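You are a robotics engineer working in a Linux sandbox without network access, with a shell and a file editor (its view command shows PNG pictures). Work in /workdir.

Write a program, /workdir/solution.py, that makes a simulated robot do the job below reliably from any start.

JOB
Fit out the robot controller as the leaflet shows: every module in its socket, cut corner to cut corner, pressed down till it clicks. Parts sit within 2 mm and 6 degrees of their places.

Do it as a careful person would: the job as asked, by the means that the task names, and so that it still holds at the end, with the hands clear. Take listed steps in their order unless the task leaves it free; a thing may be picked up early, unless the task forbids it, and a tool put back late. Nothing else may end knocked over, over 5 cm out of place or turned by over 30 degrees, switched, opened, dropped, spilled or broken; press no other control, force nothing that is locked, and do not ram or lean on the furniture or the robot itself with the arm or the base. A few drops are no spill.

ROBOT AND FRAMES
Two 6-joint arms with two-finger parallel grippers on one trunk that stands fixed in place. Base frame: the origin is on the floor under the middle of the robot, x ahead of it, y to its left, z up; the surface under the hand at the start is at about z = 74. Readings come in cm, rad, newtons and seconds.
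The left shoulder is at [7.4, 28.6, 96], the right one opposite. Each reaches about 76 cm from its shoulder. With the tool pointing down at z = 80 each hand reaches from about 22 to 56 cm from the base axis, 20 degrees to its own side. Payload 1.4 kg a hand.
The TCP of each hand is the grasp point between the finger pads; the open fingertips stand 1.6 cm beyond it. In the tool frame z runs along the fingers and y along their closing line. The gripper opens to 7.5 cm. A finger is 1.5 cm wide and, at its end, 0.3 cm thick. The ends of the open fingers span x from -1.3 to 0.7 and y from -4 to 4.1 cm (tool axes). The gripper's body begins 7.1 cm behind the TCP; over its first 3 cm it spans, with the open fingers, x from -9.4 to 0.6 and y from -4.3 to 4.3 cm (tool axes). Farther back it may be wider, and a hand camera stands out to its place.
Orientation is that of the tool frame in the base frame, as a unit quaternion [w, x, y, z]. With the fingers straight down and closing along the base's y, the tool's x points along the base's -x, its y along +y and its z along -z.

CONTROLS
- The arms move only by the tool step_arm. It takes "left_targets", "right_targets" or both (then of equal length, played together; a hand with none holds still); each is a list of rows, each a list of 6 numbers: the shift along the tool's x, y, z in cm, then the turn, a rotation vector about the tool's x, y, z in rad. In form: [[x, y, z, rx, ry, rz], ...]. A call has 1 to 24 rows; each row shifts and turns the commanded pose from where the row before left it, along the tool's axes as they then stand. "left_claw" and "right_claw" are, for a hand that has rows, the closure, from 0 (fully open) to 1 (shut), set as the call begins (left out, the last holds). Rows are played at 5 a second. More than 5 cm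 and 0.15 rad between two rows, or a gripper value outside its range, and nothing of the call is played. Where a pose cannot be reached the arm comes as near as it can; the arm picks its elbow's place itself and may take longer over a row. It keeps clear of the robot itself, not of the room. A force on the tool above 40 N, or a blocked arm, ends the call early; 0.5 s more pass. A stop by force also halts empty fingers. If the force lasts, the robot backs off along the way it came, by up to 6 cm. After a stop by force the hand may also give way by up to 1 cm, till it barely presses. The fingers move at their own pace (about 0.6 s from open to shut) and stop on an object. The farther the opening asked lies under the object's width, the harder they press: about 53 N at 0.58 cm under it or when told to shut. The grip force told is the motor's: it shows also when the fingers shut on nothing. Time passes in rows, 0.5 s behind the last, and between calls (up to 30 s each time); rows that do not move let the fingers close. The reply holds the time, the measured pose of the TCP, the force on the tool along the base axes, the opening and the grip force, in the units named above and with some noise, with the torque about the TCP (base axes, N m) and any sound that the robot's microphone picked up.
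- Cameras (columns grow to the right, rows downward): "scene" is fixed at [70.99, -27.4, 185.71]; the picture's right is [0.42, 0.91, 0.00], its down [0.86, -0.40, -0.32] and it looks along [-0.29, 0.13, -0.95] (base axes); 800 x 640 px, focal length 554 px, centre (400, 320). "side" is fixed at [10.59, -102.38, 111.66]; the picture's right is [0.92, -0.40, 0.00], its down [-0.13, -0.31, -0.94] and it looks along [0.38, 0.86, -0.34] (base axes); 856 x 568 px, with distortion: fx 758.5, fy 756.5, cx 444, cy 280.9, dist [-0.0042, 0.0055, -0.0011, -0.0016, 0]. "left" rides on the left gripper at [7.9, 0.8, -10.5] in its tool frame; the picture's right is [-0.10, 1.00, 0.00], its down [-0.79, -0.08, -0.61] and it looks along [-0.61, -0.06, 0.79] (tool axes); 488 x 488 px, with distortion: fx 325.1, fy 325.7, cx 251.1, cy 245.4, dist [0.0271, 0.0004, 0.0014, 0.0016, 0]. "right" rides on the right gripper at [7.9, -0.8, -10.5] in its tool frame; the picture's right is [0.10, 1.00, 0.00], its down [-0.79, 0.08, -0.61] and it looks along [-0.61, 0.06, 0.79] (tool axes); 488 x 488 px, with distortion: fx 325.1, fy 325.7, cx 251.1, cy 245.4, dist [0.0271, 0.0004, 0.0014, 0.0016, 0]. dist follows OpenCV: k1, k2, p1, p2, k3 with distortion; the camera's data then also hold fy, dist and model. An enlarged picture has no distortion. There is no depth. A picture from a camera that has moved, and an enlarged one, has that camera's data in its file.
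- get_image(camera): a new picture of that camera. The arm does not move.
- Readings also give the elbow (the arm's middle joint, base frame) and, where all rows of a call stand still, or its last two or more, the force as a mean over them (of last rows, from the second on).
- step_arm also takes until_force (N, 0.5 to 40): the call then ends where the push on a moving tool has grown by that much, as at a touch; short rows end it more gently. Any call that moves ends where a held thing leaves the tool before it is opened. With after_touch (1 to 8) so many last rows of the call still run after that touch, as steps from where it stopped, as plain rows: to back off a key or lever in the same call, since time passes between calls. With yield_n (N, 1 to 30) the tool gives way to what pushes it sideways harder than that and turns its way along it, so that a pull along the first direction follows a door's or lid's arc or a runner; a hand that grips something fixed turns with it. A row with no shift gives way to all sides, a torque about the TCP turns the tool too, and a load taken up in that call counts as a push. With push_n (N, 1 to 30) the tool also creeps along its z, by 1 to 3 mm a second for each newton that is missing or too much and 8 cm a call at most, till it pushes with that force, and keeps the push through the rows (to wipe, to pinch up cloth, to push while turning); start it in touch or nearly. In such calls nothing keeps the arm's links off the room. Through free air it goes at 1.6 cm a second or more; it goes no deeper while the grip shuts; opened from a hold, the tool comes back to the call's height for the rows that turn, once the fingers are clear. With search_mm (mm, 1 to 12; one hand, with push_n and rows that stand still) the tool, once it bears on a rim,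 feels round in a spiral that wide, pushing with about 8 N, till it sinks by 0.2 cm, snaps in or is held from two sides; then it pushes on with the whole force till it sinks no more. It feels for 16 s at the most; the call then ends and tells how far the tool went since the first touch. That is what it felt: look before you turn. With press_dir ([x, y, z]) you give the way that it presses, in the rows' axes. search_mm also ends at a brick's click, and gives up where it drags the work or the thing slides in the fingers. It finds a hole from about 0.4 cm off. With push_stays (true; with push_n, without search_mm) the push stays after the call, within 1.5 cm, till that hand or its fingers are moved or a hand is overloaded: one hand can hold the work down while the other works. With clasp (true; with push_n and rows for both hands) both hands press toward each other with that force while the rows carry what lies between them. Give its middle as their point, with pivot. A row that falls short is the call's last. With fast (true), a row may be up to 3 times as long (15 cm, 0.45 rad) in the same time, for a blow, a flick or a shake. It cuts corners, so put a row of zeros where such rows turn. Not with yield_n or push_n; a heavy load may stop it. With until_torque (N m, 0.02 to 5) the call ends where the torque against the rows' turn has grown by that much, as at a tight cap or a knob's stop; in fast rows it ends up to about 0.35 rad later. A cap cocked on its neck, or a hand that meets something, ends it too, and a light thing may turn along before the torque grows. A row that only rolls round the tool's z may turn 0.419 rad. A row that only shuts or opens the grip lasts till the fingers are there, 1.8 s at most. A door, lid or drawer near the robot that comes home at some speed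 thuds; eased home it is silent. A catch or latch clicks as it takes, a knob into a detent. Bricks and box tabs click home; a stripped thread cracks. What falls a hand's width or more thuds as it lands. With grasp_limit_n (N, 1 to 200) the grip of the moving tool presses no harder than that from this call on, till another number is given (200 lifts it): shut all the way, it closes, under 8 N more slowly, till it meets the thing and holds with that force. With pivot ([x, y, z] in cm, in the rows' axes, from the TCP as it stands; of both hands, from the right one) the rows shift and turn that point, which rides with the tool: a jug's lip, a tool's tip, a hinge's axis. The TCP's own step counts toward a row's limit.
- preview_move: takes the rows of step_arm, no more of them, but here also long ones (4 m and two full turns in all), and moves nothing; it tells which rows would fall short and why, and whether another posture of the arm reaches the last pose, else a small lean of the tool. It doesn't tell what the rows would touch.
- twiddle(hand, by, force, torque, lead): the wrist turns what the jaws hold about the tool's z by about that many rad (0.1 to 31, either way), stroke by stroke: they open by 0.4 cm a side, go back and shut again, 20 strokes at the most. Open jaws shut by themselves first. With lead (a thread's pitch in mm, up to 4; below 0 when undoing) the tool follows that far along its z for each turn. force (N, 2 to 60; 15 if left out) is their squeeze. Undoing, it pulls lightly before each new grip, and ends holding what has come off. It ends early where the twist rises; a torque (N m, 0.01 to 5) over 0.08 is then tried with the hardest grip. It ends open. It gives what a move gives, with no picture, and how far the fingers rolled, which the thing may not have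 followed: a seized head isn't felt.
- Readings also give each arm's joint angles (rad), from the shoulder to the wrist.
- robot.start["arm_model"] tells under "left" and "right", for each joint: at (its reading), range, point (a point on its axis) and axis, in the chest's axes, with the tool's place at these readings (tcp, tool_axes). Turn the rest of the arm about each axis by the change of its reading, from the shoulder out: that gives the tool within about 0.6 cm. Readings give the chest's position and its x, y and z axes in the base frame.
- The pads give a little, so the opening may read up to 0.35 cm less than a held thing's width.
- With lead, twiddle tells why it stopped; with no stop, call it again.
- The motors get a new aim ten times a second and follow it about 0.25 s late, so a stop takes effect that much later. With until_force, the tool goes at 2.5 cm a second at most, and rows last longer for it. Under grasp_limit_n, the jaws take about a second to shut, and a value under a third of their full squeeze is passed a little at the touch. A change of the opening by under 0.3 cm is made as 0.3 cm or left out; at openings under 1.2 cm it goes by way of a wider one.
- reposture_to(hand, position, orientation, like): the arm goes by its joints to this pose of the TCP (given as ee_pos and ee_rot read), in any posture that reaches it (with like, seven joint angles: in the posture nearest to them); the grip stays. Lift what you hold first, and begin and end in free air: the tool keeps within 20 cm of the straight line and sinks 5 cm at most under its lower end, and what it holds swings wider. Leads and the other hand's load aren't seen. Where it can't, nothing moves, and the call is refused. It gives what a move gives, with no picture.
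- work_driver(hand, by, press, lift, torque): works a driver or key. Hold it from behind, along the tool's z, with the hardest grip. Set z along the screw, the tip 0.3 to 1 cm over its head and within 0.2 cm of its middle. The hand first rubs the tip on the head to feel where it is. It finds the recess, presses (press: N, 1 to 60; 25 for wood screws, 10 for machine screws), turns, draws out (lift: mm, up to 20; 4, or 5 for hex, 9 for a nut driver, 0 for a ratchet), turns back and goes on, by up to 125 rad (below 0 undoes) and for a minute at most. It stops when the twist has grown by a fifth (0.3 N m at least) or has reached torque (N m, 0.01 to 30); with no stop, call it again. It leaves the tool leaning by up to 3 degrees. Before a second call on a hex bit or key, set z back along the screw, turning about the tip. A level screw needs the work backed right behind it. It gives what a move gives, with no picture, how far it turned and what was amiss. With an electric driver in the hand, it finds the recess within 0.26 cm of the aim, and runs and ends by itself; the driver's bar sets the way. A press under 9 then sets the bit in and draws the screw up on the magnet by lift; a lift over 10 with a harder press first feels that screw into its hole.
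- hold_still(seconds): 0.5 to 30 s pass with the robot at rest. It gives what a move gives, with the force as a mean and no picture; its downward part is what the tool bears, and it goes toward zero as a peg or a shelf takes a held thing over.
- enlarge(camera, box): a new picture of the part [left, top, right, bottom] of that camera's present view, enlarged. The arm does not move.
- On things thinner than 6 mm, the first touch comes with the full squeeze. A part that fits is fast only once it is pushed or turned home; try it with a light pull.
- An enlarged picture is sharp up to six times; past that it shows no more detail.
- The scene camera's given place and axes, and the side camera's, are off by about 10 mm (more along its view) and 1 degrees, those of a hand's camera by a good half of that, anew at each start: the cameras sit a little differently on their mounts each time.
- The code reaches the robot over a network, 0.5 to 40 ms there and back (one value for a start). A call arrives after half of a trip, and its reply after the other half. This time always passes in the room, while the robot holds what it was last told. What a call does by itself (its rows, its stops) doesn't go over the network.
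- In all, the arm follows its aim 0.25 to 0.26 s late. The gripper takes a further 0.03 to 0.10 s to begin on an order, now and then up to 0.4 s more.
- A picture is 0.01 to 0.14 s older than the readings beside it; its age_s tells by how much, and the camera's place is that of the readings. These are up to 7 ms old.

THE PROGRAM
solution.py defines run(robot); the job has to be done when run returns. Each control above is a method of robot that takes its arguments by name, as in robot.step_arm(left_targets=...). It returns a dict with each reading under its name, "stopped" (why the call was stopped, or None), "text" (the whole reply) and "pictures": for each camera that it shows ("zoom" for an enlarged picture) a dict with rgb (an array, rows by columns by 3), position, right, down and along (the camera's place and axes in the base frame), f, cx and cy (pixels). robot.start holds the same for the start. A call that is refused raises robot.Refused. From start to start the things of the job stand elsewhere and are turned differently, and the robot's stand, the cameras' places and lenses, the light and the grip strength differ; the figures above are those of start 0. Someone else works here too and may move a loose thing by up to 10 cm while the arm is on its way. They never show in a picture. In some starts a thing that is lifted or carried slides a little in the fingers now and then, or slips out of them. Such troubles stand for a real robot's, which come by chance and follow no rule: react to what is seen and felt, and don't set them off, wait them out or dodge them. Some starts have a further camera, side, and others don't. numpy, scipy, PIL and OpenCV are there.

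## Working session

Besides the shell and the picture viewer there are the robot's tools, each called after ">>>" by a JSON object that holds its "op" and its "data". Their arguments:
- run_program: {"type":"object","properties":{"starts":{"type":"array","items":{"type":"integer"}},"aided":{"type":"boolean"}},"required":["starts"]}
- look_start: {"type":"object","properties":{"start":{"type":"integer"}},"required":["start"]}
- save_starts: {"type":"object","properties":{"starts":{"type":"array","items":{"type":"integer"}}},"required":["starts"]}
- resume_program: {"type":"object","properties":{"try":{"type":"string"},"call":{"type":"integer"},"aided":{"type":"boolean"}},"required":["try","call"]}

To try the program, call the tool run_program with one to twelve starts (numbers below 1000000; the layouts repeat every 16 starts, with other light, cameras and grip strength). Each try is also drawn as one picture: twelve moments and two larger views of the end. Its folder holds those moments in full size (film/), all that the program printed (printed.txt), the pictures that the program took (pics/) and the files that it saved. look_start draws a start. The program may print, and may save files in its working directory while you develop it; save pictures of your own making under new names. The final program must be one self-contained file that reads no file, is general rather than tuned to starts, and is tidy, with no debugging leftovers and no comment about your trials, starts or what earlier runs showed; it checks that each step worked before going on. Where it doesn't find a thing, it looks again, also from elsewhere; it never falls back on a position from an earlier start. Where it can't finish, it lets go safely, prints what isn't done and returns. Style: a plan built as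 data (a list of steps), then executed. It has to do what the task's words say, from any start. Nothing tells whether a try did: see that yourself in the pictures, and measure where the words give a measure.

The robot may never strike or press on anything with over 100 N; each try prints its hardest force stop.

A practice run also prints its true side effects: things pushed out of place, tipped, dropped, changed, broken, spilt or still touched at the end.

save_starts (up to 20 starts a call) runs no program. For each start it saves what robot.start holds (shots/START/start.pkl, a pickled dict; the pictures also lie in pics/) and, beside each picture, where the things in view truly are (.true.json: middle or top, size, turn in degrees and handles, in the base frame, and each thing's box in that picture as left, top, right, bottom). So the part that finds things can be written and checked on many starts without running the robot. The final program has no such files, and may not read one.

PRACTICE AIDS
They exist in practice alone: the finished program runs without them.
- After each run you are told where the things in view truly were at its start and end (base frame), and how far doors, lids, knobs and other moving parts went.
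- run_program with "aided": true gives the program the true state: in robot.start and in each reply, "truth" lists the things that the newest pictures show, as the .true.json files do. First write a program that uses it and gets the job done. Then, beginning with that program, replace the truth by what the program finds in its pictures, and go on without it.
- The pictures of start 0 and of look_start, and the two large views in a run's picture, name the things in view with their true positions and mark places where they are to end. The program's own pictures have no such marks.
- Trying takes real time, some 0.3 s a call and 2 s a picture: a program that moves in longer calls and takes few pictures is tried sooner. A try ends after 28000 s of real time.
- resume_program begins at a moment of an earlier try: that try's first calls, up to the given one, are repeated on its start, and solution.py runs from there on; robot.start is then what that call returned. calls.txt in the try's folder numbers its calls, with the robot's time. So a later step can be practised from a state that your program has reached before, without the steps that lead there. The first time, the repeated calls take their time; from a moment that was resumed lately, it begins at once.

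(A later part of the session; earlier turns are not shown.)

```bash
cd /workdir; cat src/60_cell.py src/70_handling.py
```

```text
# ---------------------------------------------------------------- what is known of the workplace


@dataclass(eq=False)
class Part:
    kind: Kind
    pose: np.ndarray
    socket: str = ""
    home: bool = False


class Cell:
    """The robot's two hands and the things on the table."""

    RESTS = (((6, 52, 101), 90), ((22, 50, 108), 50), ((-4, 50, 104), 108))

    def __init__(self, robot):
        self.robot = robot
        self.hands = {name: Hand(robot, name) for name in HANDS}
        self.parts, self.board, self.leaflet, self.table = [], None, None, None
        self.levelling, self.robot_place, self.overview, self.table_colour = np.eye(4), np.eye(4), None, None

    def fixtures(self):
        things = [(solid, self.robot_place) for solid in ROBOT_SOLIDS]
        if self.board is None:
            return things + [(box((18, -80, TABLE), (64, 80, TABLE + 9)), np.eye(4)),
                             (box((64, -80, TABLE), (95, 80, TABLE + 28)), np.eye(4))]
        return things + [(solid, self.board) for solid in BOARD_SOLIDS] + [(LEAFLET.solid, self.leaflet)]

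    def things(self, *without):
        return self.fixtures() + [(part.kind.body, part.pose) for part in self.parts if part not in without]

    def relief(self, *without):
        return Relief(self.things(*without))

    def loose(self):
        return [part for part in self.parts if not part.socket]

    def empty(self):
        return [name for name in SOCKETS if all(part.socket != name for part in self.parts)]

    def seat(self, socket):
        return self.board @ seat_of(socket)

    def on_table(self, points, margin=5.0):
        rim = self.table[:, :2].astype(np.float32)
        return np.array([cv2.pointPolygonTest(rim, (x, y), True) > margin for x, y in points[:, :2]], bool)

    def screens(self, *without):
        """What may hide a thing from a camera."""
        return [(solid, pose, 0.1) for solid, pose in self.things(*without)]

    def rest(self, hand, which=0):
        """Bring a hand out of the other's way and out of the scene camera's."""
        (x, y, z), bearing = self.RESTS[which]
        side = SIDE[hand.name]
        goal = hand.kinematics.tool(inverse(hand.name, tool_pose((x, y * side, z), bearing * side)))
        if apart(hand.tool, goal)[0] > 2:
            hand.travel(goal, self.relief(), None if hand.load else WIDEST)

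    def make_way_for(self, hand):
        for other in self.hands.values():
            if other is not hand:
                self.rest(other)

    def look_over(self):
        picture = self.robot.get_image(camera="scene")["pictures"]["scene"]
        self.overview = View(picture, self.levelling @ camera_pose(picture))
        self.table_colour = table_colour(self.overview)

    def look_at(self, point, half):
        picture = self.robot.enlarge(camera="scene", box=zoom_box(self.overview, point, half))["pictures"]["zoom"]
        return View(picture, self.overview.pose)

    def find_fixtures(self):
        """Find the board, level the scene camera on it, and find the leaflet and the table's edges."""
        self.look_over()
        for guess in board_guesses(self.overview, self.table_colour):
            turned = [guess @ frame(rot(yaw * DEG * EZ), z * EZ) for yaw in np.arange(-6, 7, 1.5) for z in (-2, 0, 2)]
            view = self.look_at(guess[:3, 3], 21)
            fit = find_board([view], turned, 60, (3, 3, 3, 0.03, 0.03, 0.1))
            if fit.support < 0.35:
                continue
            views = [view] + [self.look_at(apply(fit.pose, x * EX), 11) for x in (-9, 9)]
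            fit = fit_edges(views, BOARD, fit.pose, (3, 3, 3, 0.05, 0.05, 0.1), (6, 4, 3, 2, 2))
            if fit.support > 0.45:
                yaw = math.atan2(fit.pose[1, 0], fit.pose[0, 0])
                board = frame(rot(yaw * EZ), (*fit.pose[:2, 3], TABLE + RIM_HEIGHT))
                self.levelling = board @ inv(fit.pose) @ self.levelling
                self.overview.pose = board @ inv(fit.pose) @ self.overview.pose
                leaflet = find_leaflet(self.overview, self.table_colour, board)
                if leaflet is None:
                    raise Trouble("the leaflet is not found")
                self.board, self.leaflet, self.table = board, leaflet, find_table(self.overview, self.table_colour)
                return
        raise Trouble("the board is not found")

    def missing(self):
        wanted = [kind for kind, _, _ in SOCKETS.values()]
        for part in self.parts:
            wanted.remove(part.kind)
        return wanted

    def search(self, view, table, closer):
        """Look for the missing modules in a view; closer(point, half) gives a nearer view of a place."""
        for colour in dict.fromkeys(kind.colour for kind in self.missing()):
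            wanted = [kind for kind in self.missing() if kind.colour == colour]
            unexplained = np.zeros(view.rgb.shape[:2], np.uint8)
            cv2.fillConvexPoly(unexplained, np.int32(view.project(self.table)), 1)
            for solid, pose in self.things():
                blot(unexplained, view, solid, pose, 0.4)
            fitting = likeness(view, table, colour) * unexplained
            pixels = view.f / (view.pose[2, 3] - TABLE)
            finds, chosen = [], []
            for _ in range(len(wanted) + 8):
                patch = peak(fitting, pixels, max(kind.size[1] for kind in wanted))
                if patch is None:
                    break
                point = view.on_level(patch, TABLE + 2)
                near = closer(point, 7.5)
                near.blockers += self.screens()
                options = {kind: recognise(near, table, kind, point, 3)[0] for kind in dict.fromkeys(wanted)}
                kind, (score, pose) = max(options.items(), key=lambda option: option[1][0])
                cv2.circle(fitting, np.int32(patch), int(1.5 * pixels), 0, -1)
                if score > 0.5 and all(apart(pose, other)[0] > 1.3 for _, other in finds):
                    finds.append((options, pose))
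                    blot(fitting, view, kind.body, pose, 0.5)
                    scores = np.array([[options[kind][0] for kind in wanted] for options, _ in finds])
                    chosen = [(wanted[k], *finds[i][0][wanted[k]]) for i, k in zip(*linear_sum_assignment(-scores))]
                    if sum(score > 0.65 for _, score, _ in chosen) == len(wanted):
                        break
            self.parts += [Part(kind, pose) for kind, score, pose in chosen if score > 0.5]

    def survey(self):
        """With the arms out of the way, find every module whose place is not known."""
        for which in range(len(self.RESTS)):
            for hand in self.hands.values():
                self.rest(hand, which)
            if self.board is None:
                try:
                    self.find_fixtures()
                except Trouble:
                    continue
            else:
                self.look_over()
            self.search(self.overview, self.table_colour, self.look_at)
            if not self.missing():
                break
        if self.board is None:
            raise Trouble("the board and its leaflet are not found")

    def refresh(self):
        """Strike off the parts in whose place the scene camera shows bare table, and look for all that are missing."""
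        self.look_over()
        bare = likeness(self.overview, self.table_colour, "table")
        for part in self.loose():
            inner = self.overview.project(apply(part.pose, 0.6 * part.kind.skin))
            if self.overview.colours(inner[:, None], bare).mean() > 0.4:
                self.parts.remove(part)
        if self.missing():
            self.survey()

    def outlooks(self, hand, count):
        """Tool poses, as unlike as may be, from which the hand's camera sees much of the board."""
        side, poses = SIDE[hand.name], []
        for along, tilt, lean, roll, far in itertools.product((-9, 0, 9), (-10, 5, 20, 32), (-25, 0, 25),
                                                              (-80, -40, 0, 40, 80), (23, 31)):
            target = apply(self.board, np.array([along, -2, 0]))
            out = target - SHOULDER[hand.name]
            turn = tool_pose(None, math.atan2(out[1], out[0]) / DEG, tilt, lean, roll)
            sight = turn[:3, :3] @ unit(np.array([-0.36, 0, 0.93]))
            if sight[2] < -0.6:
                poses.append(shift(target - far * sight - turn[:3, :3] @ hand.mount[:3, 3]) @ turn)
        poses, relief = np.array(poses), self.relief()
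        joints = hand.kinematics.joints(poses)
        fine = ((strain(joints) < 1) & (relief.room(Relief.LINKS, apply(poses, hand.outline(WIDEST))) > 0)
                & (relief.arm_room(hand.name, joints) > 1) & (poses[:, 1, 3] * side > -15))
        poses, joints = poses[fine], joints[fine] * (2, 1, 1, 1, 1, 0.4)
        picks = [int(np.argmin(np.linalg.norm(joints - np.median(joints, 0), axis=1)))]
        while len(picks) < count:
            picks.append(int(np.linalg.norm(joints[:, None] - joints[picks], axis=2).min(1).argmax()))
        tour = picks[:1]
        while len(tour) < len(set(picks)):
            tour.append(min(set(picks) - set(tour), key=lambda i: np.abs(joints[i] - joints[tour[-1]]).max()))
        return poses[tour]

    def calibrate(self, hand):
        """Learn where the hand's camera sits, and what the arm's readings mean, from views of the board."""
        relief, shots = self.relief(), []
        for pose in self.outlooks(hand, 10):
            hand.travel(shift(1.5 * EZ) @ pose, relief, WIDEST)
            hand.slide(-1.5 * EZ)
            hand.play([hand.aim])
            view = hand.picture()
            view.pose, view.blockers = hand.told_mount, []
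            shots.append((hand.read, view))
        fingers = find_fingers([view for _, view in shots[:4]], hand.opening)
        if fingers.support < 0.5:
            raise Trouble(f"the {hand.name} camera does not show the fingers as expected")
        hand.mount, now = inv(fingers.pose) @ hand.told_mount, hand.read
        for _ in range(2):
            failed = []
            for hand.read, view in shots:
                hand.pose_view(view).blockers += self.screens()[len(self.fixtures()):]
                swing = (2 if hand.kinematics.sightings else 4) * DEG
                guesses = [hand.tool @ frame(rot(np.multiply(turn, swing)), z * EZ) @ inv(hand.tool) @ self.board
                           for turn in itertools.product((-1, 0, 1), repeat=3) for z in (-1.5, 0, 1.5)]
                fit = find_board([view], guesses, 70, (2, 2, 2, 0.1, 0.1, 0.1))
                if fit.support > 0.55:
                    hand.learn(self.board, fit)
                else:
                    failed.append((hand.read, view))
            shots = failed
        hand.read = now
        if len(hand.kinematics.sightings) < 5:
            raise Trouble(f"the {hand.name} camera does not make out the board")
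        self.rest(hand)
        offsets = [tool[:3, 3] - forward(each.name, joints)[:3, 3]
                   for each in self.hands.values() for joints, tool, _ in each.kinematics.sightings]
        self.robot_place = shift(np.mean(offsets, 0) * (1, 1, 0))

# ---------------------------------------------------------------- handling one module


NUDGES = [(0, 0, 0), (0, 0, 0), (0, 0.22, 0), (0, -0.22, 0), (0.22, 0, 0), (-0.22, 0, 0)]


def width_in(kind, held):
    return np.round(np.abs(held[1, :3])) @ kind.size


def squared(held):
    """The pose in the tool's axes that a module takes when the fingers shut on it."""
    axis = np.argmax(np.abs(held[1, :3]))
    across = held[:3, axis] * np.sign(held[1, axis])
    return frame(turn_onto(across, EY) @ held[:3, :3], held[:3, 3] * (1, 0, 1))


def slack_in(axes, pose, slack):
    """A covariance given along and about the axes of a frame, in the axes of pose."""
    carry = adjoint(inv(pose) @ axes)
    return carry @ np.diag(np.array(slack) ** 2) @ carry.T


def find_near(view, kind, pose, reach):
    """The best fit of a module that rests about as given."""
    pixels = view.f / np.linalg.norm(pose[:3, 3] - view.pose[:3, 3])
    sight = unit(pose[:3, 3] - view.pose[:3, 3])
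    guesses = [frame(rot(yaw * DEG * EZ) @ pose[:3, :3], pose[:3, 3] + depth * min(reach, 1) * sight)
               for yaw in np.arange(-3, 4) * 3 * reach for depth in (-1, -0.5, 0, 0.5, 1)]
    fits = [fit_edges([view], kind, guess, level_slack(guess, 2, 0.4, 0.01, 0.2), (12, 8, 6, 4, 3, 2),
                      frame(guess[:3, :3], (*guess[:2, 3], pose[2, 3])))
            for _, guess in slide_search(view, kind, guesses, reach * pixels)[:5]]
    return max(fits, key=lambda fit: fit.support, default=Fit(pose))


def find_held(view, tool, kind, held, reach, trust=0.2):
    """The best fit of a module between the fingers. A fit far from held has to be better by trust."""
    sight = unit((held[:3, 3] - apply(inv(tool), view.pose[:3, 3])) * (1, 0, 1))
    pixels = view.f / np.linalg.norm((tool @ held)[:3, 3] - view.pose[:3, 3])
    guesses = [tool @ frame(rot(angle * DEG * EY), depth * min(reach, 1) * sight) @ held
               for angle in np.arange(-12 * reach, 12 * reach + 1, 3) for depth in (-1, -0.5, 0, 0.5, 1)]

    def refined(pose, slide, turn):
        pose = tool @ squared(inv(tool) @ pose)
        return fit_edges([view], kind, pose, slack_in(tool, pose, (slide, 0.05, slide, 0.008, turn, 0.008)),
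                         (12, 8, 6, 4, 3, 2))

    def merit(fit):
        far, turn = apart(fit.pose, tool @ held)
        return fit.support - min(trust, 0.25 * far + 0.035 * turn)

    places = [pose for _, pose in slide_search(view, kind, guesses, reach * pixels)[:5]]
    fits = [refined(tool @ held, 0.15, 0.008)] + [refined(pose, 1, 0.1) for pose in places]
    fits += [refined(frame((tool @ held)[:3, :3], pose[:3, 3]), 0.5, 0.008) for pose in places[:2]]
    return max(fits, key=merit)


def snapped(reply):
    return any(line.startswith("heard") and ("snap" in line or "click" in line) for line in reply["text"].splitlines())


class Handler:
    """Picks, places, drags and seats modules."""

    def __init__(self, cell):
        self.cell = cell

    def look(self, hand, part, expected, reach):
        """The part's pose as the hand's camera sees it. A part that is not there is struck off."""
        view = hand.close_up(expected[:3, 3], part.kind.body.radius + reach + 0.6)
        view.blockers += self.cell.screens(part)
        fit = find_near(view, part.kind, expected, reach)
        if fit.support < 0.45 or fit.count < 20:
            self.cell.parts.remove(part)
            raise Trouble(f"the {part.kind.name} is not where it was")
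        part.pose = settled(part.kind, fit.pose)
        return fit.pose

    def approach(self, hand, part, grasp, gape):
        """Hover over a part, ready for a grasp; gives the part's pose as seen from there."""
        self.cell.make_way_for(hand)
        planned, relief = part.pose, self.cell.relief()
        points = apply(planned @ grasp, hand.outline(gape))
        rise = max(top_of(part.kind, planned) - points[:, 2].min(), -relief.room(Relief.FINE, points))
        hand.travel(shift((rise + 1.6) * EZ) @ planned @ grasp, relief, gape)
        hand.play([hand.aim])
        seen = self.look(hand, part, planned, 1.2)
        far, turn = apart(planned, part.pose)
        if far > 0.9 or turn > 8:
            raise Trouble(f"the {part.kind.name} lies otherwise than planned for")
        return seen

    def pick(self, hand, part, grasp):
        kind, width = part.kind, width_in(part.kind, inv(grasp))
        gape = min(width + TABLE_GAP, WIDEST)
        seen = self.approach(hand, part, grasp, gape)
        for _ in range(4):
            rise = top_of(kind, seen) - apply(seen @ grasp, finger_points(gape))[:, 2].min()
            hand.sink(shift((rise + 0.8) * EZ) @ seen @ grasp, 0.2, step=0.6)
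            seen = self.look(hand, part, seen, 0.4)
            hand.sink(shift((rise + 0.2) * EZ) @ seen @ grasp, np.clip((gape - width) / 4, 0.06, 0.2))
            if hand.sink(shift(max(0, rise - 0.5) * EZ) @ seen @ grasp, step=0.4) < 0.3:
                break
            hand.slide((hand.lag() + 2.2) * EZ)
        else:
            raise Trouble(f"the fingers do not get around the {kind.name}")
        hand.slide(((seen @ grasp)[2, 3] - hand.tool[2, 3]) * EZ, 0.7)
        held = squared(inv(hand.tool) @ seen)
        hand.grip(0)
        self.cell.parts.remove(part)
        hand.load = (kind, held)
        if not -0.5 < hand.opening - width < 0.25:
            self.let_go(hand, TABLE_GAP)
            raise Trouble(f"the fingers miss the {kind.name}")
        hand.slide(2.0 * EZ)
        self.check_load(hand, 0.6)

    def check_load(self, hand, reach, trust=0.2):
        """See how the module sits in the fingers."""
        kind, held = hand.load
        if hand.opening < width_in(kind, held) - 0.6:
            raise Trouble(f"the {kind.name} has slipped out")
        view = hand.close_up((hand.tool @ held)[:3, 3], kind.body.radius + reach + 0.3)
        fit = find_held(view, hand.tool, kind, held, reach, trust)
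        if fit.support > 0.4:
            hand.load = (kind, inv(hand.tool) @ fit.pose)

    def carry(self, hand, pose, over):
        """Bring the load to so many cm over a pose."""
        hand.travel(shift(over * EZ) @ pose @ inv(hand.load[1]), self.cell.relief())
        hand.play([hand.aim])
        self.check_load(hand, 1.0)

    def let_go(self, hand, gap):
        kind, held = hand.load
        gape = min(width_in(kind, held) + gap, WIDEST)
        hand.load = None
        hand.grip(gape)
        rise = top_of(kind, hand.tool @ held) - apply(hand.tool, finger_points(gape))[:, 2].min()
        hand.slide((rise + 1.2) * EZ, 0.6)

    def place(self, hand, pose):
        self.carry(hand, pose, 2.5)
        kind, held = hand.load
        hand.sink(shift(0.6 * EZ) @ pose @ inv(held), 0.4, step=0.7)
        hand.touch_down(2.4)
        part = Part(kind, settled(kind, hand.tool @ held))
        self.cell.parts.append(part)
        self.let_go(hand, TABLE_GAP)
        self.look(hand, part, part.pose, 0.8)

    def sight_seat(self, hand, socket):
        """Where the module's seat is, as the hand's camera sees the board from here."""
        cell, view = self.cell, hand.picture()
        if hand.load:
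            view.blockers.append((hand.load[0].body, hand.tool @ hand.load[1], 0.15))
        view.blockers += cell.screens()[len(cell.fixtures()):]
        fit = find_board([view], [cell.board], 14, slack_in(seat_of(socket), np.eye(4), [0.25] * 3 + [0.008] * 3))
        if fit.support < 0.45:
            return cell.seat(socket)
        seat = inv(hand.tool) @ fit.pose @ seat_of(socket)
        hand.learn(cell.board, fit)
        return hand.tool @ seat

    def press(self, hand, tool, point):
        """Push down harder and harder toward a pose of the tool, and ease off. Tells what came of it."""
        outcome = "stuck"
        for force in range(4, 38, 3):
            reply = hand.push(tool, point, -force * EZ)
            off = apply(hand.tool, point) - apply(tool, point)
            if snapped(reply):
                outcome = "home"
            elif np.linalg.norm(off[:2]) > 0.6 + 0.015 * force:
                outcome = "tipped"
            elif force >= 10 and off[2] > 0.75:
                outcome = "outside"
            if outcome != "stuck" or reply["stopped"]:
                break
        hand.push(shift(max(0.0, off[2]) * EZ) @ tool, point, np.zeros(3))
        return outcome

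    def insert(self, hand, socket):
        kind, seat = hand.load[0], self.cell.seat(socket)
        self.carry(hand, seat, SOCKET_DEPTH + 1.7)
        for nudge in NUDGES:
            hand.sink(shift((SOCKET_DEPTH + 0.9) * EZ) @ seat @ inv(hand.load[1]), 0.25, step=0.6)
            seat = self.sight_seat(hand, socket)
            self.check_load(hand, 0.5)
            tool, foot = seat @ shift(nudge) @ inv(hand.load[1]), apply(hand.load[1], -kind.size[2] / 2 * EZ)
            hand.sink(shift((SOCKET_DEPTH + 0.2) * EZ) @ tool, 0.07, foot, step=0.25)
            hand.slide(-0.9 * EZ, 0.3)
            outcome = self.press(hand, tool, foot)
            if outcome in ("home", "stuck"):
                self.cell.parts.append(Part(kind, self.cell.seat(socket), socket, outcome == "home"))
                return self.let_go(hand, SOCKET_GAP)
            hand.slide((SOCKET_DEPTH + 1.4 - (hand.tool @ hand.load[1] - seat)[2, 3]) * EZ, 0.5)
            if outcome == "tipped":
                self.check_load(hand, 2.5, trust=0.03)
                break
        raise Trouble(f"the {kind.name} does not go into {socket}")

    def tamp(self, hand, part, touch):
        kind, socket = part.kind, part.socket
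        self.cell.make_way_for(hand)
        hand.travel(shift(3 * EZ) @ part.pose @ touch, self.cell.relief(), 0)
        hand.play([hand.aim])
        tool, tip = self.sight_seat(hand, socket) @ touch, apply(inv(touch), kind.size[2] / 2 * EZ)
        hand.sink(shift(1.3 * EZ) @ tool, 0.1, tip)
        hand.slide(-1.0 * EZ, 0.3)
        outcome = self.press(hand, tool, tip)
        part.home = outcome == "home" or (outcome == "stuck" and (hand.tool - tool)[2, 3] < 0.2)
        hand.slide(3 * EZ)

    def drag(self, hand, part, touch, vector):
        seen = self.approach(hand, part, touch, 0)
        tip = TIP_CORNERS.mean(0)
        hand.sink(shift(0.5 * EZ) @ seen @ touch, 0.2)
        self.cell.parts.remove(part)
        if hand.touch_down(2.0):
            start = hand.tool
            hand.push(start, tip, -6 * EZ)
            for way in np.linspace(0, 1, int(np.linalg.norm(vector) / 2.5) + 2)[1:]:
                hand.push(shift(way * vector) @ start, tip, 2.5 * unit(vector) - 6 * EZ)
            hand.push(shift(0.5 * EZ) @ hand.tool, tip, np.zeros(3))
        hand.slide(3 * EZ)
```

```bash
cd /workdir; cat src/80_job.py src/50_planning.py
```

```text
# ---------------------------------------------------------------- the job

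PLAN = [("survey",), *[("calibrate", hand) for hand in HANDS], ("clear_back",),
        *[("fit", socket) for socket in SOCKETS]]


class Job:
    """Carries out the steps of the plan."""

    def __init__(self, robot):
        self.cell = Cell(robot)
        self.planner, self.handler = Planner(self.cell), Handler(self.cell)

    def survey(self):
        self.cell.survey()

    def calibrate(self, name):
        self.cell.calibrate(self.cell.hands[name])

    def clear_back(self):
        """Fetch the parts that the filled board would put out of reach."""
        self.work(self.planner.rescue, 20)

    def fit(self, socket):
        if not self.work(lambda: self.planner.filling(socket), 16):
            raise Trouble(f"{socket} is not filled")

    def work(self, choose, tries):
        """Do what choose says till it says nothing more; tells whether it came to that."""
        for _ in range(tries):
            try:
                self.unload()
                self.cell.refresh()
                action = choose()
                if action is None:
                    return True
                self.do(action)
            except Trouble as trouble:
                self.note(trouble)
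        return False

    def note(self, trouble):
        self.trouble = trouble

    def do(self, action):
        if isinstance(action, Drag):
            self.handler.drag(action.hand, action.part, action.touch, action.vector)
        elif isinstance(action, Tamp):
            self.handler.tamp(action.hand, action.part, action.touch)
        else:
            self.handler.pick(action.hand, action.part, action.grasp)
            if action.socket:
                self.handler.insert(action.hand, action.socket)
            else:
                self.handler.place(action.hand, action.place)

    def unload(self):
        """Set down whatever a hand still holds."""
        for hand in self.cell.hands.values():
            if hand.load:
                hand.play([hand.aim] * 3)
                if hand.opening < width_in(*hand.load) - 0.6:
                    hand.load = None
                else:
                    self.handler.place(hand, self.planner.unloading(hand))

    def withdraw(self):
        for hand in self.cell.hands.values():
            self.cell.rest(hand)


def run(robot):
    job = Job(robot)
    try:
        for step, *arguments in PLAN:
            getattr(job, step)(*arguments)
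    except Trouble as trouble:
        print(f"Stopped: {trouble}.")
    job.withdraw()
    empty = job.cell.empty()
    print(f"Not done: {', '.join(empty)}." if empty else "Every module has snapped into its socket.")

# ---------------------------------------------------------------- choosing grasps and places

PAD = np.array([(x, 0, z) for z in np.arange(-1.9, TIP, 0.2) for x in np.arange(-2.9, FRONT, 0.2)
                if x > np.interp(-z, -FINGER[:, 0], FINGER[:, 1])])
TIP_CORNERS = np.array([(FRONT, 0, TIP), (-0.4, 0, TIP)])
APPROACHES = [quarter + angle for quarter in (0, 90, 180, 270) for angle in (0, 10, 20, 30, 35, 40, 45, 50, 55, 60, 70, 80)]
TABLE_GAP, SOCKET_GAP = 1.2, 0.7
MOVE_COST = 4.0


class Grasps:
    """Ways to hold a module, as poses of the tool in the module's axes."""

    def __init__(self, kind, poses):
        poses = np.array(poses)
        widths = np.round(np.abs(poses[:, :3, 1])) @ kind.size
        pads = apply(poses, PAD)
        sides = poses[:, None, :3, 1] * (widths[:, None, None] / 2 - 0.03)
        touch = np.minimum(kind.body.gap(pads + sides) < 0, kind.body.gap(pads - sides) < 0)
        areas = touch.sum(1) * 0.04 + 1e-6
        self.kind, self.poses, self.widths = kind, poses, widths
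        self.middles = np.sum(pads * touch[..., None], 1) * 0.04 / areas[:, None]
        self.costs = np.where(areas > 0.3, 0.8 / areas, 9) + np.linalg.norm(self.middles, axis=1) * kind.size.prod() / 400
        self.costs += np.clip(2 * (widths + 1.0 - WIDEST), 0, None)
        self.points = {gap: [np.array([apply(pose, outline(min(width + gap, WIDEST))) for pose, width in zip(poses, widths)])
                             for outline in (finger_points, body_points)] for gap in (TABLE_GAP, SOCKET_GAP)}

    def holding(self, hands, relief, pose, spots=None, gap=TABLE_GAP, least=0.0):
        """What it costs each hand to hold the module so, at pose, shifted to each spot: [hand, grasp, spot]."""
        if spots is None:
            spots = np.round(pose[None, :3, 3] * (1, 1, 0))
            pose = shift(-spots[0]) @ pose
        costs = np.full((len(hands), len(self.poses), len(spots)), np.inf, np.float32)
        tools = pose @ self.poses
        fingers, body = (apply(pose, points) for points in self.points[gap])
        which = np.flatnonzero((np.abs(tools[:, 2, 1]) < 0.6) & (tools[:, 2, 2] < -0.3) & (body[..., 2].min(1) > TABLE + 0.4))
        room = relief.rooms(Relief.COARSE, body[which], spots)
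        grasp, spot = np.nonzero((room > least) & (relief.rooms(Relief.FINE, fingers[which], spots) > 0))
        crowding = 0.6 * np.clip(1 - room[grasp, spot] / 1.5, 0, 1) + 4 * np.abs(tools[which[grasp], 2, 1])
        tools = tools[which[grasp]]
        tools[:, :3, 3] += spots[spot]
        for index, hand in enumerate(hands):
            near = np.flatnonzero(np.linalg.norm(tools[:, :2, 3] - SHOULDER[hand.name][:2], axis=1) < 75)
            joints = hand.kinematics.joints(tools[near], rough=True)
            cost = strain(joints, least * 5 * DEG)
            near, joints, cost = (each[np.isfinite(cost)] for each in (near, joints, cost))
            above = hand.kinematics.joints(shift(3 * EZ) @ tools[near], rough=True)
            clear = np.isfinite(strain(above, -3 * DEG)) & (relief.arm_room(hand.name, joints) > 0)
            costs[index, which[grasp[near]], spot[near]] = np.where(clear, cost + crowding[near], np.inf)
        return costs

    def seating(self, hands, relief, seat):
        """What it costs each hand to press the module home, held so: [hand, grasp]."""
        tilts = np.arccos(np.clip(-self.poses[:, 2, 2], -1, 1))
        costs = self.holding(hands, relief, seat, gap=SOCKET_GAP)[..., 0] + (tilts / (30 * DEG)) ** 2
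        return np.where(tilts < 46 * DEG, costs + np.linalg.norm(self.middles[:, :2], axis=1), np.inf)


@functools.cache
def grasps_of(kind):
    half, poses = kind.size / 2, []
    for axis, sign, angle, variant in itertools.product(range(3), (1, -1), APPROACHES, (0, 1)):
        across, along = [each for each in np.eye(3) if not each[axis]]
        way = math.cos(angle * DEG) * across + math.sin(angle * DEG) * along
        turn = np.column_stack([np.cross(sign * np.eye(3)[axis], way), sign * np.eye(3)[axis], way])
        if axis == 0:
            spot, beyond = (half[2] - (1.4, 0.9)[variant]) * EZ, (1.5, 1.0)[variant]
        else:
            spot, beyond = -variant * np.sign(round(way @ along, 6)) * min(2.0, half @ along - 0.9) * along, 1.5
        low, high = 0.2 - half + (SOCKET_DEPTH + 0.1) * EZ * (axis == 0), half - 0.2
        pose = frame(turn, spot + (beyond - TIP) * way - 0.1 * turn[:, 0])
        corners, steep = apply(pose, TIP_CORNERS), np.abs(way) > 0.3
        over = ((corners - np.where(way > 0, high, low))[:, steep] / way[steep]).max()
        entry = ((spot + np.sign(way) * half)[steep] / way[steep]).min()
        poses.append(shift(-max(0.0, over, entry + beyond - 3.3) * way) @ pose)
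    return Grasps(kind, poses)


class Routes:
    """The cheapest ways to bring a module to its seat, setting it down on the way as often as it takes."""

    def __init__(self, grasps, hands, relief, direct, board, spots, faces=(UPRIGHT, LYING, ON_EDGE)):
        self.grasps, self.hands, self.spots, self.direct = grasps, hands, spots, direct
        self.turns = [resting(grasps.kind, rot(yaw * DEG * EZ) @ face, (0, 0)) for face in faces for yaw in range(0, 360, 30)]
        self.holds = np.full(self.direct.shape + (len(self.turns), len(spots)), np.inf, np.float32)
        for index, turn in enumerate(self.turns):
            free = np.flatnonzero(relief.rooms(Relief.WIDE, apply(turn, grasps.kind.skin) * (1, 1, 0) + TABLE * EZ, spots) > -2)
            self.holds[:, :, index, free] = grasps.holding(hands, relief, turn, spots[free], least=0.25)
        self.extra = 0.02 * np.linalg.norm(spots[:, :2] - board[:2, 3], axis=1) + 0.4 * np.array(
            [abs(turn[2, 1]) for turn in self.turns])[:, None]
        self.onward = self.direct
        for _ in range(4):
            self.values = (self.holds + self.taking()[..., None, None].astype(np.float32)).min((0, 1))
            self.onward = np.minimum(self.direct, self.setting_down().min((2, 3)))

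    def taking(self):
        """What it costs from here on, once a hand takes the module by a grasp."""
        return self.onward + self.grasps.costs + MOVE_COST

    def setting_down(self, dead_end=np.inf):
        """What it costs from here on, once the module is set down: [hand, grasp, turn, spot]."""
        return self.holds + (np.minimum(self.values, dead_end) + self.extra).astype(np.float32)

    def place(self, costs):
        turn, spot = np.unravel_index(costs.argmin(), costs.shape)
        return shift(self.spots[spot]) @ self.turns[turn]


@dataclass
class Carry:
    """Take a part by a grasp and bring it to a pose on the table, or into a socket."""
    part: object
    hand: object
    grasp: np.ndarray
    place: np.ndarray = None
    socket: str = ""


@dataclass
class Drag:
    """Pull a part over the table with the shut fingertips on its top."""
    part: object
    hand: object
    touch: np.ndarray
    vector: np.ndarray


@dataclass
class Tamp:
    """Press a part that stands in its socket home with the shut fingertips."""
    part: object
    hand: object
    touch: np.ndarray


def touches(hand, point):
    """Poses of the tool in which the tip of the shut fingers is at a point, each with a cost for its slant."""
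    out = point - SHOULDER[hand.name]
    for swing, tilt, roll in itertools.product((0, -30, 30, -60, 60), (0, 15, 30, 42, 52, 60), (0, 90, -90)):
        touch = tool_pose(None, math.atan2(out[1], out[0]) / DEG + swing, tilt, 0, roll)
        tip = apply(touch, TIP_CORNERS)
        yield shift(point - tip[tip[:, 2] < tip[:, 2].min() + 0.05].mean(0)) @ touch, tilt / 60


def plan_drag(part, routes, relief, on_table):
    """The drag after which the part is easiest to take, or at least nearer; None if there is none."""
    kind, hands, middle = part.kind, routes.hands, part.pose[:3, 3]
    vectors = np.array([far * np.array([math.cos(a), math.sin(a), 0]) for far in (4, 7, 11, 16, 22)
                        for a in np.arange(24) * 15 * DEG])
    skin = apply(part.pose, kind.skin)
    sole = (skin - 0.45 * unit((skin - middle) * (1, 1, 0))) * (1, 1, 0) + TABLE * EZ
    sweep = np.linspace(0, 1, 16)[1:, None, None, None] * vectors[:, None]
    vectors = vectors[(relief.room(Relief.FINE, sole + sweep).min(0) > -0.5) & on_table(middle + vectors)]
    if not len(vectors):
        return None
    ends, here = middle * (1, 1, 0) + vectors, shift(-middle * (1, 1, 0)) @ part.pose
    ease = [(routes.grasps.holding(hands, relief, frame(rot(yaw * DEG * EZ)) @ here, ends, least=0.25)
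             + routes.taking()[..., None]).min((0, 1)) for yaw in (-20, 0, 20)]
    reach = np.min([np.linalg.norm(ends[:, :2] - SHOULDER[name][:2], axis=1) for name in HANDS], 0)
    costs = np.minimum(ease, 30 + 0.3 * np.abs(reach - 42)).mean(0) + 0.12 * np.linalg.norm(vectors, axis=1)
    top, best = skin[:, 2].max(), (np.inf, None)
    spread = np.sort(kind.size[np.abs(part.pose[2, :3]) < 0.7])[0] / 2 - 0.7
    for hand, short in itertools.product(hands, (0, max(spread, 0))):
        out = unit((middle - SHOULDER[hand.name]) * (1, 1, 0))
        for touch, slant in touches(hand, np.append((middle - short * out)[:2], top)):
            tools = shift(np.linspace(0, 1, 7)[:, None, None] * vectors) @ touch
            effort = strain(hand.kinematics.joints(tools, rough=True), -2 * DEG).max(0)
            if np.isfinite(effort).any():
                total = np.where(relief.hand_room(tools, 0).min(0) > 0.3, costs + effort + 0.6 * short + slant, np.inf)
                if total.min() < best[0]:
                    best = (total.min(), Drag(part, hand, inv(part.pose) @ touch, vectors[total.argmin()]))
    return best[1]


class Planner:
    """Says what to do next to get a part into a socket."""

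    def __init__(self, cell):
        self.cell, self.hands, self.refused = cell, list(cell.hands.values()), []

    def spots(self, clear_of=()):
        board = self.cell.board
        spots = np.stack(np.meshgrid(np.arange(23.0, board[0, 3] + 8, 3), np.arange(-57.0, 58, 3), [0]), -1).reshape(-1, 3)
        spots = spots[self.cell.on_table(spots, 7)]
        for part in clear_of:
            spots = spots[np.linalg.norm(spots[:, :2] - part.pose[:2, 3], axis=1) > 19]
        return spots

    def next_socket(self, kind):
        return next(name for name in self.cell.empty() if SOCKETS[name][0] is kind)

    def filled(self, *without):
        """The relief as it will be with the board full."""
        return Relief([(SOCKETS[name][0].body, self.cell.seat(name)) for name in self.cell.empty()],
                      self.cell.relief(*without))

    def routes(self, part, clear_of=(), grasps=None, later=False):
        grasps, relief = grasps or grasps_of(part.kind), self.cell.relief(part)
        direct = grasps.seating(self.hands, relief, self.cell.seat(self.next_socket(part.kind)))
        return Routes(grasps, self.hands, self.filled(part) if later else relief, direct, self.cell.board,
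                      self.spots(clear_of))

    def starts(self, part, relief):
        """The cost of each grasp where the part now is; dearer if it is like one that failed there."""
        grasps = grasps_of(part.kind)
        costs = grasps.holding(self.hands, relief, part.pose)[..., 0]
        for hand, tool in self.refused:
            off = inv(tool) @ part.pose @ grasps.poses
            alike = (np.linalg.norm(off[:, :3, 3], axis=1) < 3) & (np.trace(off[:, :3, :3], axis1=1, axis2=2) > 2.9)
            costs[self.hands.index(hand), alike] += 2.5
        return costs

    def filling(self, socket):
        """The next action for a socket; None once it is filled."""
        for part in self.cell.parts:
            if part.socket == socket:
                return None if part.home else self.tamping(part)
        kind, seat = SOCKETS[socket][0], self.cell.seat(socket)
        grasps, options = grasps_of(kind), []
        for part in self.cell.loose():
            if part.kind is kind:
                relief = self.cell.relief(part)
                starts = self.starts(part, relief)
                options.append((part, starts, starts + grasps.costs + grasps.seating(self.hands, relief, seat)))
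        if not options:
            raise Trouble(f"no {kind.name} is found")
        part, starts, direct = min(options, key=lambda option: (option[2].min(), option[1].min()))
        if direct.min() > 8:
            routes = self.routes(part)
            totals = starts + routes.taking() - MOVE_COST
            if not np.isfinite(totals.min()):
                return self.freeing(part, routes)
            if totals.min() < direct.min() - 0.5:
                hand, grasp = np.unravel_index(totals.argmin(), totals.shape)
                return Carry(part, self.hands[hand], grasps.poses[grasp], routes.place(routes.setting_down()[hand, grasp]))
        hand, grasp = np.unravel_index(direct.argmin(), direct.shape)
        return Carry(part, self.hands[hand], grasps.poses[grasp], socket=socket)

    def tamping(self, part):
        relief, options = self.cell.relief(part), []
        for hand in self.hands:
            for touch, slant in touches(hand, apply(part.pose, part.kind.size[2] / 2 * EZ)):
                if relief.hand_room(touch, 0) > 0.3:
                    options.append((strain(hand.kinematics.joints(touch)) + 3 * slant, hand, inv(part.pose) @ touch))
        cost, hand, touch = min(options, key=lambda option: option[0], default=(np.inf, None, None))
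        if not np.isfinite(cost):
            raise Trouble(f"no finger reaches the top of the {part.kind.name}")
        return Tamp(part, hand, touch)

    def rescue(self):
        """An action for a part that would be hard to take once the board is full; None if there is no such part."""
        behind = [(part, apply(inv(self.cell.board), part.pose[:3, 3])) for part in self.cell.loose()]
        behind = [(abs(x), part) for part, (x, y, _) in behind if y > 0 and abs(x) < 30]
        for _, part in sorted(behind, key=lambda pair: -pair[0]):
            routes = self.routes(part, later=True)
            if (self.starts(part, self.filled(part)) + routes.taking()).min() > 3 * MOVE_COST + 8:
                return self.aside(part, routes) or self.freeing(part, routes)
        return None

    def aside(self, part, routes):
        """Take a part to where it is best placed for its own turn; None if it cannot be taken."""
        places = routes.setting_down(40)
        totals = self.starts(part, self.cell.relief(part)) + routes.grasps.costs + places.min((2, 3))
        if not np.isfinite(totals.min()):
            return None
        hand, grasp = np.unravel_index(totals.argmin(), totals.shape)
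        return Carry(part, self.hands[hand], routes.grasps.poses[grasp], routes.place(places[hand, grasp]))

    def unloading(self, hand):
        """Where to set down what a hand holds."""
        kind, held = hand.load
        routes = self.routes(Part(kind, held), grasps=Grasps(kind, [*grasps_of(kind).poses, inv(held)]))
        places = routes.setting_down(40)[self.hands.index(hand), -1]
        if not np.isfinite(places.min()):
            raise Trouble(f"there is no place for the {kind.name}")
        return routes.place(places)

    def freeing(self, part, routes):
        """No grasp leads on from where the part is: clear a neighbour away, or drag the part."""
        drag = plan_drag(part, routes, self.cell.relief(part), self.cell.on_table) if lies_flat(part) else None
        others = sorted((other for other in self.cell.loose() if other is not part and apart(other.pose, part.pose)[0] < 18),
                        key=lambda other: apart(other.pose, part.pose)[0])
        helpful = [other for other in others
                   if np.isfinite((self.starts(part, self.cell.relief(part, other)) + routes.taking()).min())]
        for other in helpful + ([] if drag else others):
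            action = self.aside(other, self.routes(other, [part], later=True))
            if action:
                return action
        for other in [] if drag else filter(lies_flat, others):
            drag = drag or plan_drag(other, self.routes(other, [part]), self.cell.relief(other), self.cell.on_table)
        if drag is None:
            raise Trouble(f"the {part.kind.name} is out of reach")
        return drag


def lies_flat(part):
    return np.abs(part.pose[2, :3]).max() > 0.995 and part.pose[2, 3] - part.kind.rise(part.pose) < TABLE + 0.5
```

```bash
cd /workdir; cat src/35_models.py src/45_space.py src/32_gripper.py
```

```text
# ---------------------------------------------------------------- the things of the job
# A module's axes: x through its thickness, y along its length, z up from its foot.
# Its cut corner is at (+x, -y), and so is that of each socket in the board's axes.

TABLE = 74.0
RIM_HEIGHT, SOCKET_DEPTH, BEVEL = 2.4, 1.2, 0.1


def outline(width, length, cut, grow=0.0):
    cut, x, y = cut + grow * (2 - math.sqrt(2)), width / 2 + grow, length / 2 + grow
    return np.array([(-x, -y, 0), (x - cut, -y, 0), (x, cut - y, 0), (x, y, 0), (-x, y, 0)])


class Kind:
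    """A type of module: its shape and its looks."""

    def __init__(self, name, size, cut, colour, finned=False):
        self.name, self.size, self.cut, self.colour, self.finned = name, np.array(size, float), cut, colour, finned
        width, length, height = size
        rings = [(-BEVEL, -height / 2), (0, BEVEL - height / 2), (0, height / 2 - BEVEL), (-BEVEL, height / 2)]
        self.shape = Solid(np.vstack([outline(width, length, cut, grow) + z * EZ for grow, z in rings]))
        self.body = Solid(np.vstack([outline(width, length, cut) + z * EZ for z in (-height / 2, height / 2)]))
        self.skin = self.body.skin(0.7)
        lines = [(a, b, None, 1) for a, b, _, _ in self.shape.edges]
        faces = [(i, j) for _, _, i, j in self.shape.edges]
        self.all_marks = marks_along(lines, max(size) / 22)
        self.beside = np.array(faces)[self.all_marks.lines]
        upright = np.abs(self.shape.normals[:, 2])
        self.bevelled = ((upright > 0.1) & (upright < 0.9))[self.beside].any(1)

    def marks(self, eye, focal):
        marks = self.all_marks
        facing = np.einsum("nk,njk->nj", unit(eye - marks.points), self.shape.normals[self.beside])
        front, back = facing.max(1), facing.min(1)
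        weights = np.where(back < 0, 1.0, np.where(self.bevelled, 0.2, 0.6))
        weights = weights * (front > 0) * ((back < 0) | (back > 0.08))
        marks = Marks(marks.points, marks.ways, marks.sides, weights, marks.lines)
        return marks[weights > 0]

    def rise(self, pose):
        """The height of the module's middle over what it rests on."""
        return -(self.shape.corners @ pose[2, :3]).min()


PSU = Kind("power supply", (4.0, 7.2, 6.4), 0.6, "plain")
CPU = Kind("processor module", (2.0, 7.2, 6.4), 0.6, "plain")
LARGE_AMP = Kind("large amplifier", (2.6, 7.2, 7.0), 0.6, "plain", finned=True)
SMALL_AMP = Kind("small amplifier", (2.0, 6.0, 5.6), 0.6, "blue", finned=True)
RELAY = Kind("safety relay", (2.2, 3.6, 4.2), 0.6, "yellow")
FUSE = Kind("fuse carrier", (1.4, 2.8, 3.2), 0.49, "orange")
BATTERY = Kind("backup battery", (2.4, 2.4, 4.0), 0.6, "purple")
GREEN = Kind("green terminal block", (1.8, 2.7, 3.0), 0.5, "green")
RED = Kind("red terminal block", (1.8, 3.4, 3.0), 0.5, "red")
GREY = Kind("grey terminal block", (1.8, 4.2, 3.0), 0.5, "plain")
KINDS = (PSU, CPU, LARGE_AMP, SMALL_AMP, RELAY, FUSE, BATTERY, GREEN, RED, GREY)

# The board's axes: x along its rows, y toward its back wall, the origin at the height of the sockets' rims.
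BACK_ROW, FRONT_ROW = 3.74, -5.06
SOCKETS = {
    "PSU": (PSU, -15.0, BACK_ROW), "CPU": (CPU, -9.8, BACK_ROW),
    "J1": (LARGE_AMP, -5.3, BACK_ROW), "J2": (LARGE_AMP, -0.6, BACK_ROW), "J3": (LARGE_AMP, 4.1, BACK_ROW),
    "J4": (SMALL_AMP, 8.5, BACK_ROW), "J5": (SMALL_AMP, 12.6, BACK_ROW), "J6": (SMALL_AMP, 16.7, BACK_ROW),
    "K1": (RELAY, -15.8, FRONT_ROW), "K2": (RELAY, -11.2, FRONT_ROW),
    "F1": (FUSE, -6.6, FRONT_ROW), "F2": (FUSE, -2.6, FRONT_ROW), "BAT": (BATTERY, 1.8, FRONT_ROW),
    "X1": (GREEN, 6.6, FRONT_ROW), "X2": (RED, 11.3, FRONT_ROW), "X3": (GREY, 16.0, FRONT_ROW),
}


def seat_of(socket):
    """The pose of a module that is home in this socket, in the board's axes."""
    kind, x, y = SOCKETS[socket]
    return shift((x, y, kind.size[2] / 2 - SOCKET_DEPTH))


class BoardModel:
    """The edges of the sockets: both sides of the light rim, and the feet of the walls."""

    RINGS = ((0.35, 0, -1, 1.0), (0.15, 0, 1, 1.0), (0.33, -SOCKET_DEPTH, -1, 0.5), (0.04, -SOCKET_DEPTH, 1, 0.5))

    def __init__(self):
        lines, notes = [], []
        for kind, x, y in SOCKETS.values():
            for ring, (grow, z, lighter, weight) in enumerate(self.RINGS):
                corners = outline(*kind.size[:2], kind.cut, grow) + (x, y, z)
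                for a, b in zip(corners, np.roll(corners, -1, 0)):
                    outward = unit(np.cross(b - a, EZ))
                    lines.append((a, b, outward * lighter, weight))
                    notes.append((ring, *outward, x, y, *kind.size[:2] / 2))
        self.all_marks = marks_along(lines, 0.6)
        self.notes = np.array(notes)[self.all_marks.lines]

    def marks(self, eye, focal):
        ring, outward, middle, half = self.notes[:, 0], self.notes[:, 1:4], self.notes[:, 4:6], self.notes[:, 6:]
        sight = eye - self.all_marks.points
        facing = np.sum(unit(sight) * outward, 1)
        at_rim = self.all_marks.points + sight * SOCKET_DEPTH / np.maximum(sight[:, 2:], 0.1)
        beyond = (np.abs(at_rim[:, :2] - middle) - half).max(1)
        clear = ((ring < 2) | ((ring == 2) & (facing > 0.2) & (beyond < 1.4))
                 | ((ring == 3) & (facing < -0.2) & (beyond < -0.1)))
        scale = focal / np.linalg.norm(sight, axis=1) * np.sqrt(1 - facing ** 2)
        return self.all_marks[clear & (scale > 5)]


BOARD = BoardModel()
BOARD_SOLIDS = (box((-19.7, -9.4, -RIM_HEIGHT), (19.7, 9.4, -SOCKET_DEPTH)),
                box((-17.4, -7.5, -SOCKET_DEPTH), (18.1, 7.7, 0)), box((-19.7, 8.8, -RIM_HEIGHT), (19.7, 9.4, 1.1)))


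class LeafletModel:
    """The leaflet's outline. Its axes: the origin in the middle of its foot, x to its back, z up."""

    def __init__(self):
        slope = np.array([14.7, 0, 26.0])
        self.corners = np.array([21 * EY, -21 * EY, slope - 21 * EY, slope + 21 * EY])
        self.solid = Solid(np.vstack([self.corners, self.corners * (0, 1.04, 0) + 19 * EX]))
        inward = (slope, EY, -slope, -EY)
        self.all_marks = marks_along([(a, b, unit(side), 1) for a, b, side in
                                      zip(self.corners, np.roll(self.corners, -1, 0), inward)], 1.0)

    def marks(self, eye, focal):
        return self.all_marks


LEAFLET = LeafletModel()
ROBOT_SOLIDS = [box((-15, -43, TABLE), (16.5, 43, 86.5)), box((-9, -5, TABLE), (2, 5, 170))] + [
    box((0, y - 5, TABLE), (11, y + 5, 115)) for y in (-30, 30)]

# ---------------------------------------------------------------- free space


class Relief:
    """The height of everything that stands on the table, in layers grown by several margins."""

    CELL, LOW, SHAPE = 0.2, np.array([-20.0, -90.0]), (600, 900)
    FINE, COARSE, WIDE, LINKS = range(4)
    MARGINS = ((0.25, 0.1), (1.1, 0.45), (2.6, 1.8), (5.5, 5.0))

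    def __init__(self, things=(), under=None):
        self.layers = (np.stack([np.full(self.SHAPE, TABLE + up, np.float32) for _, up in self.MARGINS])
                       if under is None else under.layers.copy())
        for solid, pose in things:
            self.add(solid, pose)

    def add(self, solid, pose):
        normals = solid.normals @ pose[:3, :3].T
        corners = apply(pose, solid.corners)
        for layer, (out, up) in zip(self.layers, self.MARGINS):
            low, high = self.cells(corners.min(0) - out), self.cells(corners.max(0) + out) + 1
            x, y = (self.LOW[k] + np.arange(low[k], high[k]) * self.CELL for k in (0, 1))
            top, foot = np.full((len(x), len(y)), corners[:, 2].max() + up), -np.inf
            for (nx, ny, nz), offset in zip(normals, solid.offsets - normals @ pose[:3, 3]):
                room = out * math.hypot(nx, ny) + up * abs(nz) - offset - nx * x[:, None] - ny * y
                if nz > 1e-4:
                    top = np.minimum(top, room / nz)
                else:
                    foot = np.maximum(foot, room / min(nz, -1e-4))
            window = layer[low[0]:high[0], low[1]:high[1]]
            np.maximum(window, np.where(top >= foot, top, 0), out=window, casting="unsafe")

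    def cells(self, points):
        return np.clip(np.rint((points[..., :2] - self.LOW) / self.CELL).astype(int), 0, np.array(self.SHAPE) - 1)

    def room(self, layer, points):
        """The least height of a set of points (last axis but one) over a layer."""
        cells = self.cells(points)
        return (points[..., 2] - self.layers[layer][cells[..., 0], cells[..., 1]]).min(-1)

    def rooms(self, layer, points, spots):
        """The same for several sets of points, each shifted to each of several spots."""
        strides = (self.SHAPE[1], 1)
        cells = (np.rint(points[..., :2] / self.CELL).astype(int) @ strides)[..., None] + self.cells(spots) @ strides
        return (points[..., 2:].astype(np.float32) - self.layers[layer].take(cells, mode="clip")).min(-2)

    def hand_room(self, tools, opening):
        return np.minimum(self.room(self.FINE, apply(tools, finger_points(opening))),
                          self.room(self.COARSE, apply(tools, body_points(opening))))

    def arm_room(self, hand, joints):
        links = link_frames(hand, joints)
        centres = [links[3] @ (6.5, 0, -7.4, 1), links[4] @ (0, 0, 0, 1), links[5] @ (0, 0, -5, 1)]
        return self.room(self.LINKS, np.stack(centres, -2)[..., :3])


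STRAIGHTEST = 14 * DEG


def strain(joints, margin=0.0):
    """A cost for a posture that is near the arm's limits, infinite beyond them."""
    bend, lean = joints[..., 2] - FOREARM_RISE, np.abs(joints[..., 4] - math.pi / 2)
    spare = np.minimum(joints - JOINT_LOW, JOINT_HIGH - joints).min(-1)
    cost = np.clip(2 - bend / (18 * DEG), 0, 2) + np.clip(1 - spare / (12 * DEG), 0, 1) + 0.3 * lean
    usable = (bend > STRAIGHTEST + 3 * DEG + margin) & (spare > 4 * DEG + margin) & (lean < 66 * DEG - margin)
    return np.where(usable & (bend < 135 * DEG) & (np.abs(joints[..., 0]) < 110 * DEG), cost, np.inf)


def find_way(kinematics, relief, start, goal, points):
    """Joint readings from start to goal, and for each whether it is in the open: straight up, across, straight down.

    points outline the hand and its load in the tool's axes.
    """
    def readings(poses):
        return np.clip(kinematics.joints(poses, STRAIGHTEST), JOINT_LOW + 0.02, JOINT_HIGH - 0.02)

    def rising(pose, extra):
        lift = max(0.0, 0.3 - relief.room(Relief.WIDE, apply(pose, points))) + extra
        return readings(shift(np.linspace(0, min(lift, 30), int(lift) + 2)[:, None] * EZ) @ pose)

    part = np.linspace(0, 1, 60)[1:-1, None]
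    for extra, pull in ((0, 0), (2, 0), (4, 0), (7, 0), (4, 7), (11, 0), (9, 8), (7, 15), (15, 10), (15, 20)):
        up, down = rising(start, extra), rising(goal, extra)[::-1]
        across = up[-1] * (1 - part) + down[0] * part
        if pull:
            poses = kinematics.tool(across)
            inward = unit((SHOULDER[kinematics.hand] - poses[:, :3, 3]) * (1, 1, 0))
            across = readings(shift(inward * pull * np.sin(part * math.pi)) @ poses)
        way = np.vstack([up, across, down])
        if (relief.room(Relief.WIDE, apply(kinematics.tool(across), points)).min() > -0.3
                and relief.arm_room(kinematics.hand, way).min() > -1 and np.abs(np.diff(way, axis=0)).max() < 0.3):
            return way, np.repeat([False, True, False], [len(up), len(across), len(down)])
    return None

# ---------------------------------------------------------------- the gripper, in the tool's axes

WIDEST = 7.5
TIP, FRONT = 1.6, 0.7
# Level by level: z, the x of the finger's flank, and the finger's thickness.
FINGER = np.array([(1.6, -0.4, 0.25), (0.6, -1.3, 0.43), (-0.3, -2.0, 0.59), (-1.1, -2.6, 0.73), (-2.3, -3.6, 1.25),
                   (-3.5, -4.6, 1.75), (-4.3, -5.6, 2.1), (-4.9, -6.6, 2.3)])
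FINGER_SOLIDS = [Solid([(x, y, z) for z, flank, thick in levels for x in (FRONT, flank) for y in (0, thick * side)])
                 for side in (1, -1) for levels in (FINGER[:4], np.vstack([FINGER[3:], (-6.6, -9.3, 2.6)]))]
PALM = box((-9.4, -7, -12), (1.2, 7, -5.9))


def gripper_blockers(tool, opening):
    sides = (1, 1, -1, -1)
    fingers = [(solid, tool @ shift(EY * side * opening / 2), 0.12) for solid, side in zip(FINGER_SOLIDS, sides)]
    return fingers + [(PALM, tool, 0.2)]


def finger_points(opening):
    """Points that outline the fingers."""
    half = [(x, opening / 2 + y * thick, z) for z, flank, thick in FINGER[:6]
            for x, y in ((FRONT, 1), (flank, 0.5), ((FRONT + flank) / 2, 0.9), (FRONT, 0))[:2 + (z < 0) + (z < -2)]]
    return np.vstack([half, np.multiply(half, (1, -1, 1))])


def body_points(opening):
    """Points that outline the rest of the hand, camera included."""
    wide = max(4.2, opening / 2 + 2.4)
    rails = [(x, y, z) for x, z in ((FRONT, -6.4), (-9.3, -5.6)) for y in np.linspace(-wide, wide, 5)]
    rails += [(x, y, z) for x, z in ((FRONT, -8.8), (-9.3, -8.8), (-8.8, -11.3)) for y in (-4.2, -1.4, 1.4, 4.2)]
    roots = [(x, y * (opening / 2 + out), z) for y in (1, -1)
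             for x, out, z in ((FRONT, 2.3, -4.9), (-2.5, 2.3, -4.9), (-5.6, 1, -4.3), (-7.4, 1, -5.1))]
    camera = [(x, y, z) for x, z in ((8.9, -10.2), (10.4, -11.8), (8.9, -13.3)) for y in (-1.4, 1.4)]
    return np.array(rails + roots + camera + [(3, 0, -11.4), (5.5, 0, -11.4), (7.5, 0, -11.2)])


class FingerModel:
    """The outline of the fingers as the hand's camera sees it."""

    OUTER = ((0.27, 1.6), (0.74, -1.1), (2.06, -4.2))
    FLANK = ((FRONT, 1.6), (-0.4, 1.6), (-0.78, 1.2), (-1.32, 0.6), (-1.8, 0.0), (-3.73, -3.0))

    def __init__(self, opening):
        lines = []
        for side in (1, -1):
            y = side * opening / 2
            outer = [np.array([FRONT, y + side * thick, z]) for thick, z in self.OUTER]
            flank = [np.array([x, y, z]) for x, z in self.FLANK]
            lines += [(a, b, side * EY, 1) for a, b in zip(outer, outer[1:])]
            lines += [(a, b, -side * EY, 1) for a, b in zip(flank, flank[1:])] + [(flank[0], outer[0], EZ, 3)]
        self.all_marks = marks_along(lines, 0.2)

    def marks(self, eye, focal):
        return self.all_marks
```

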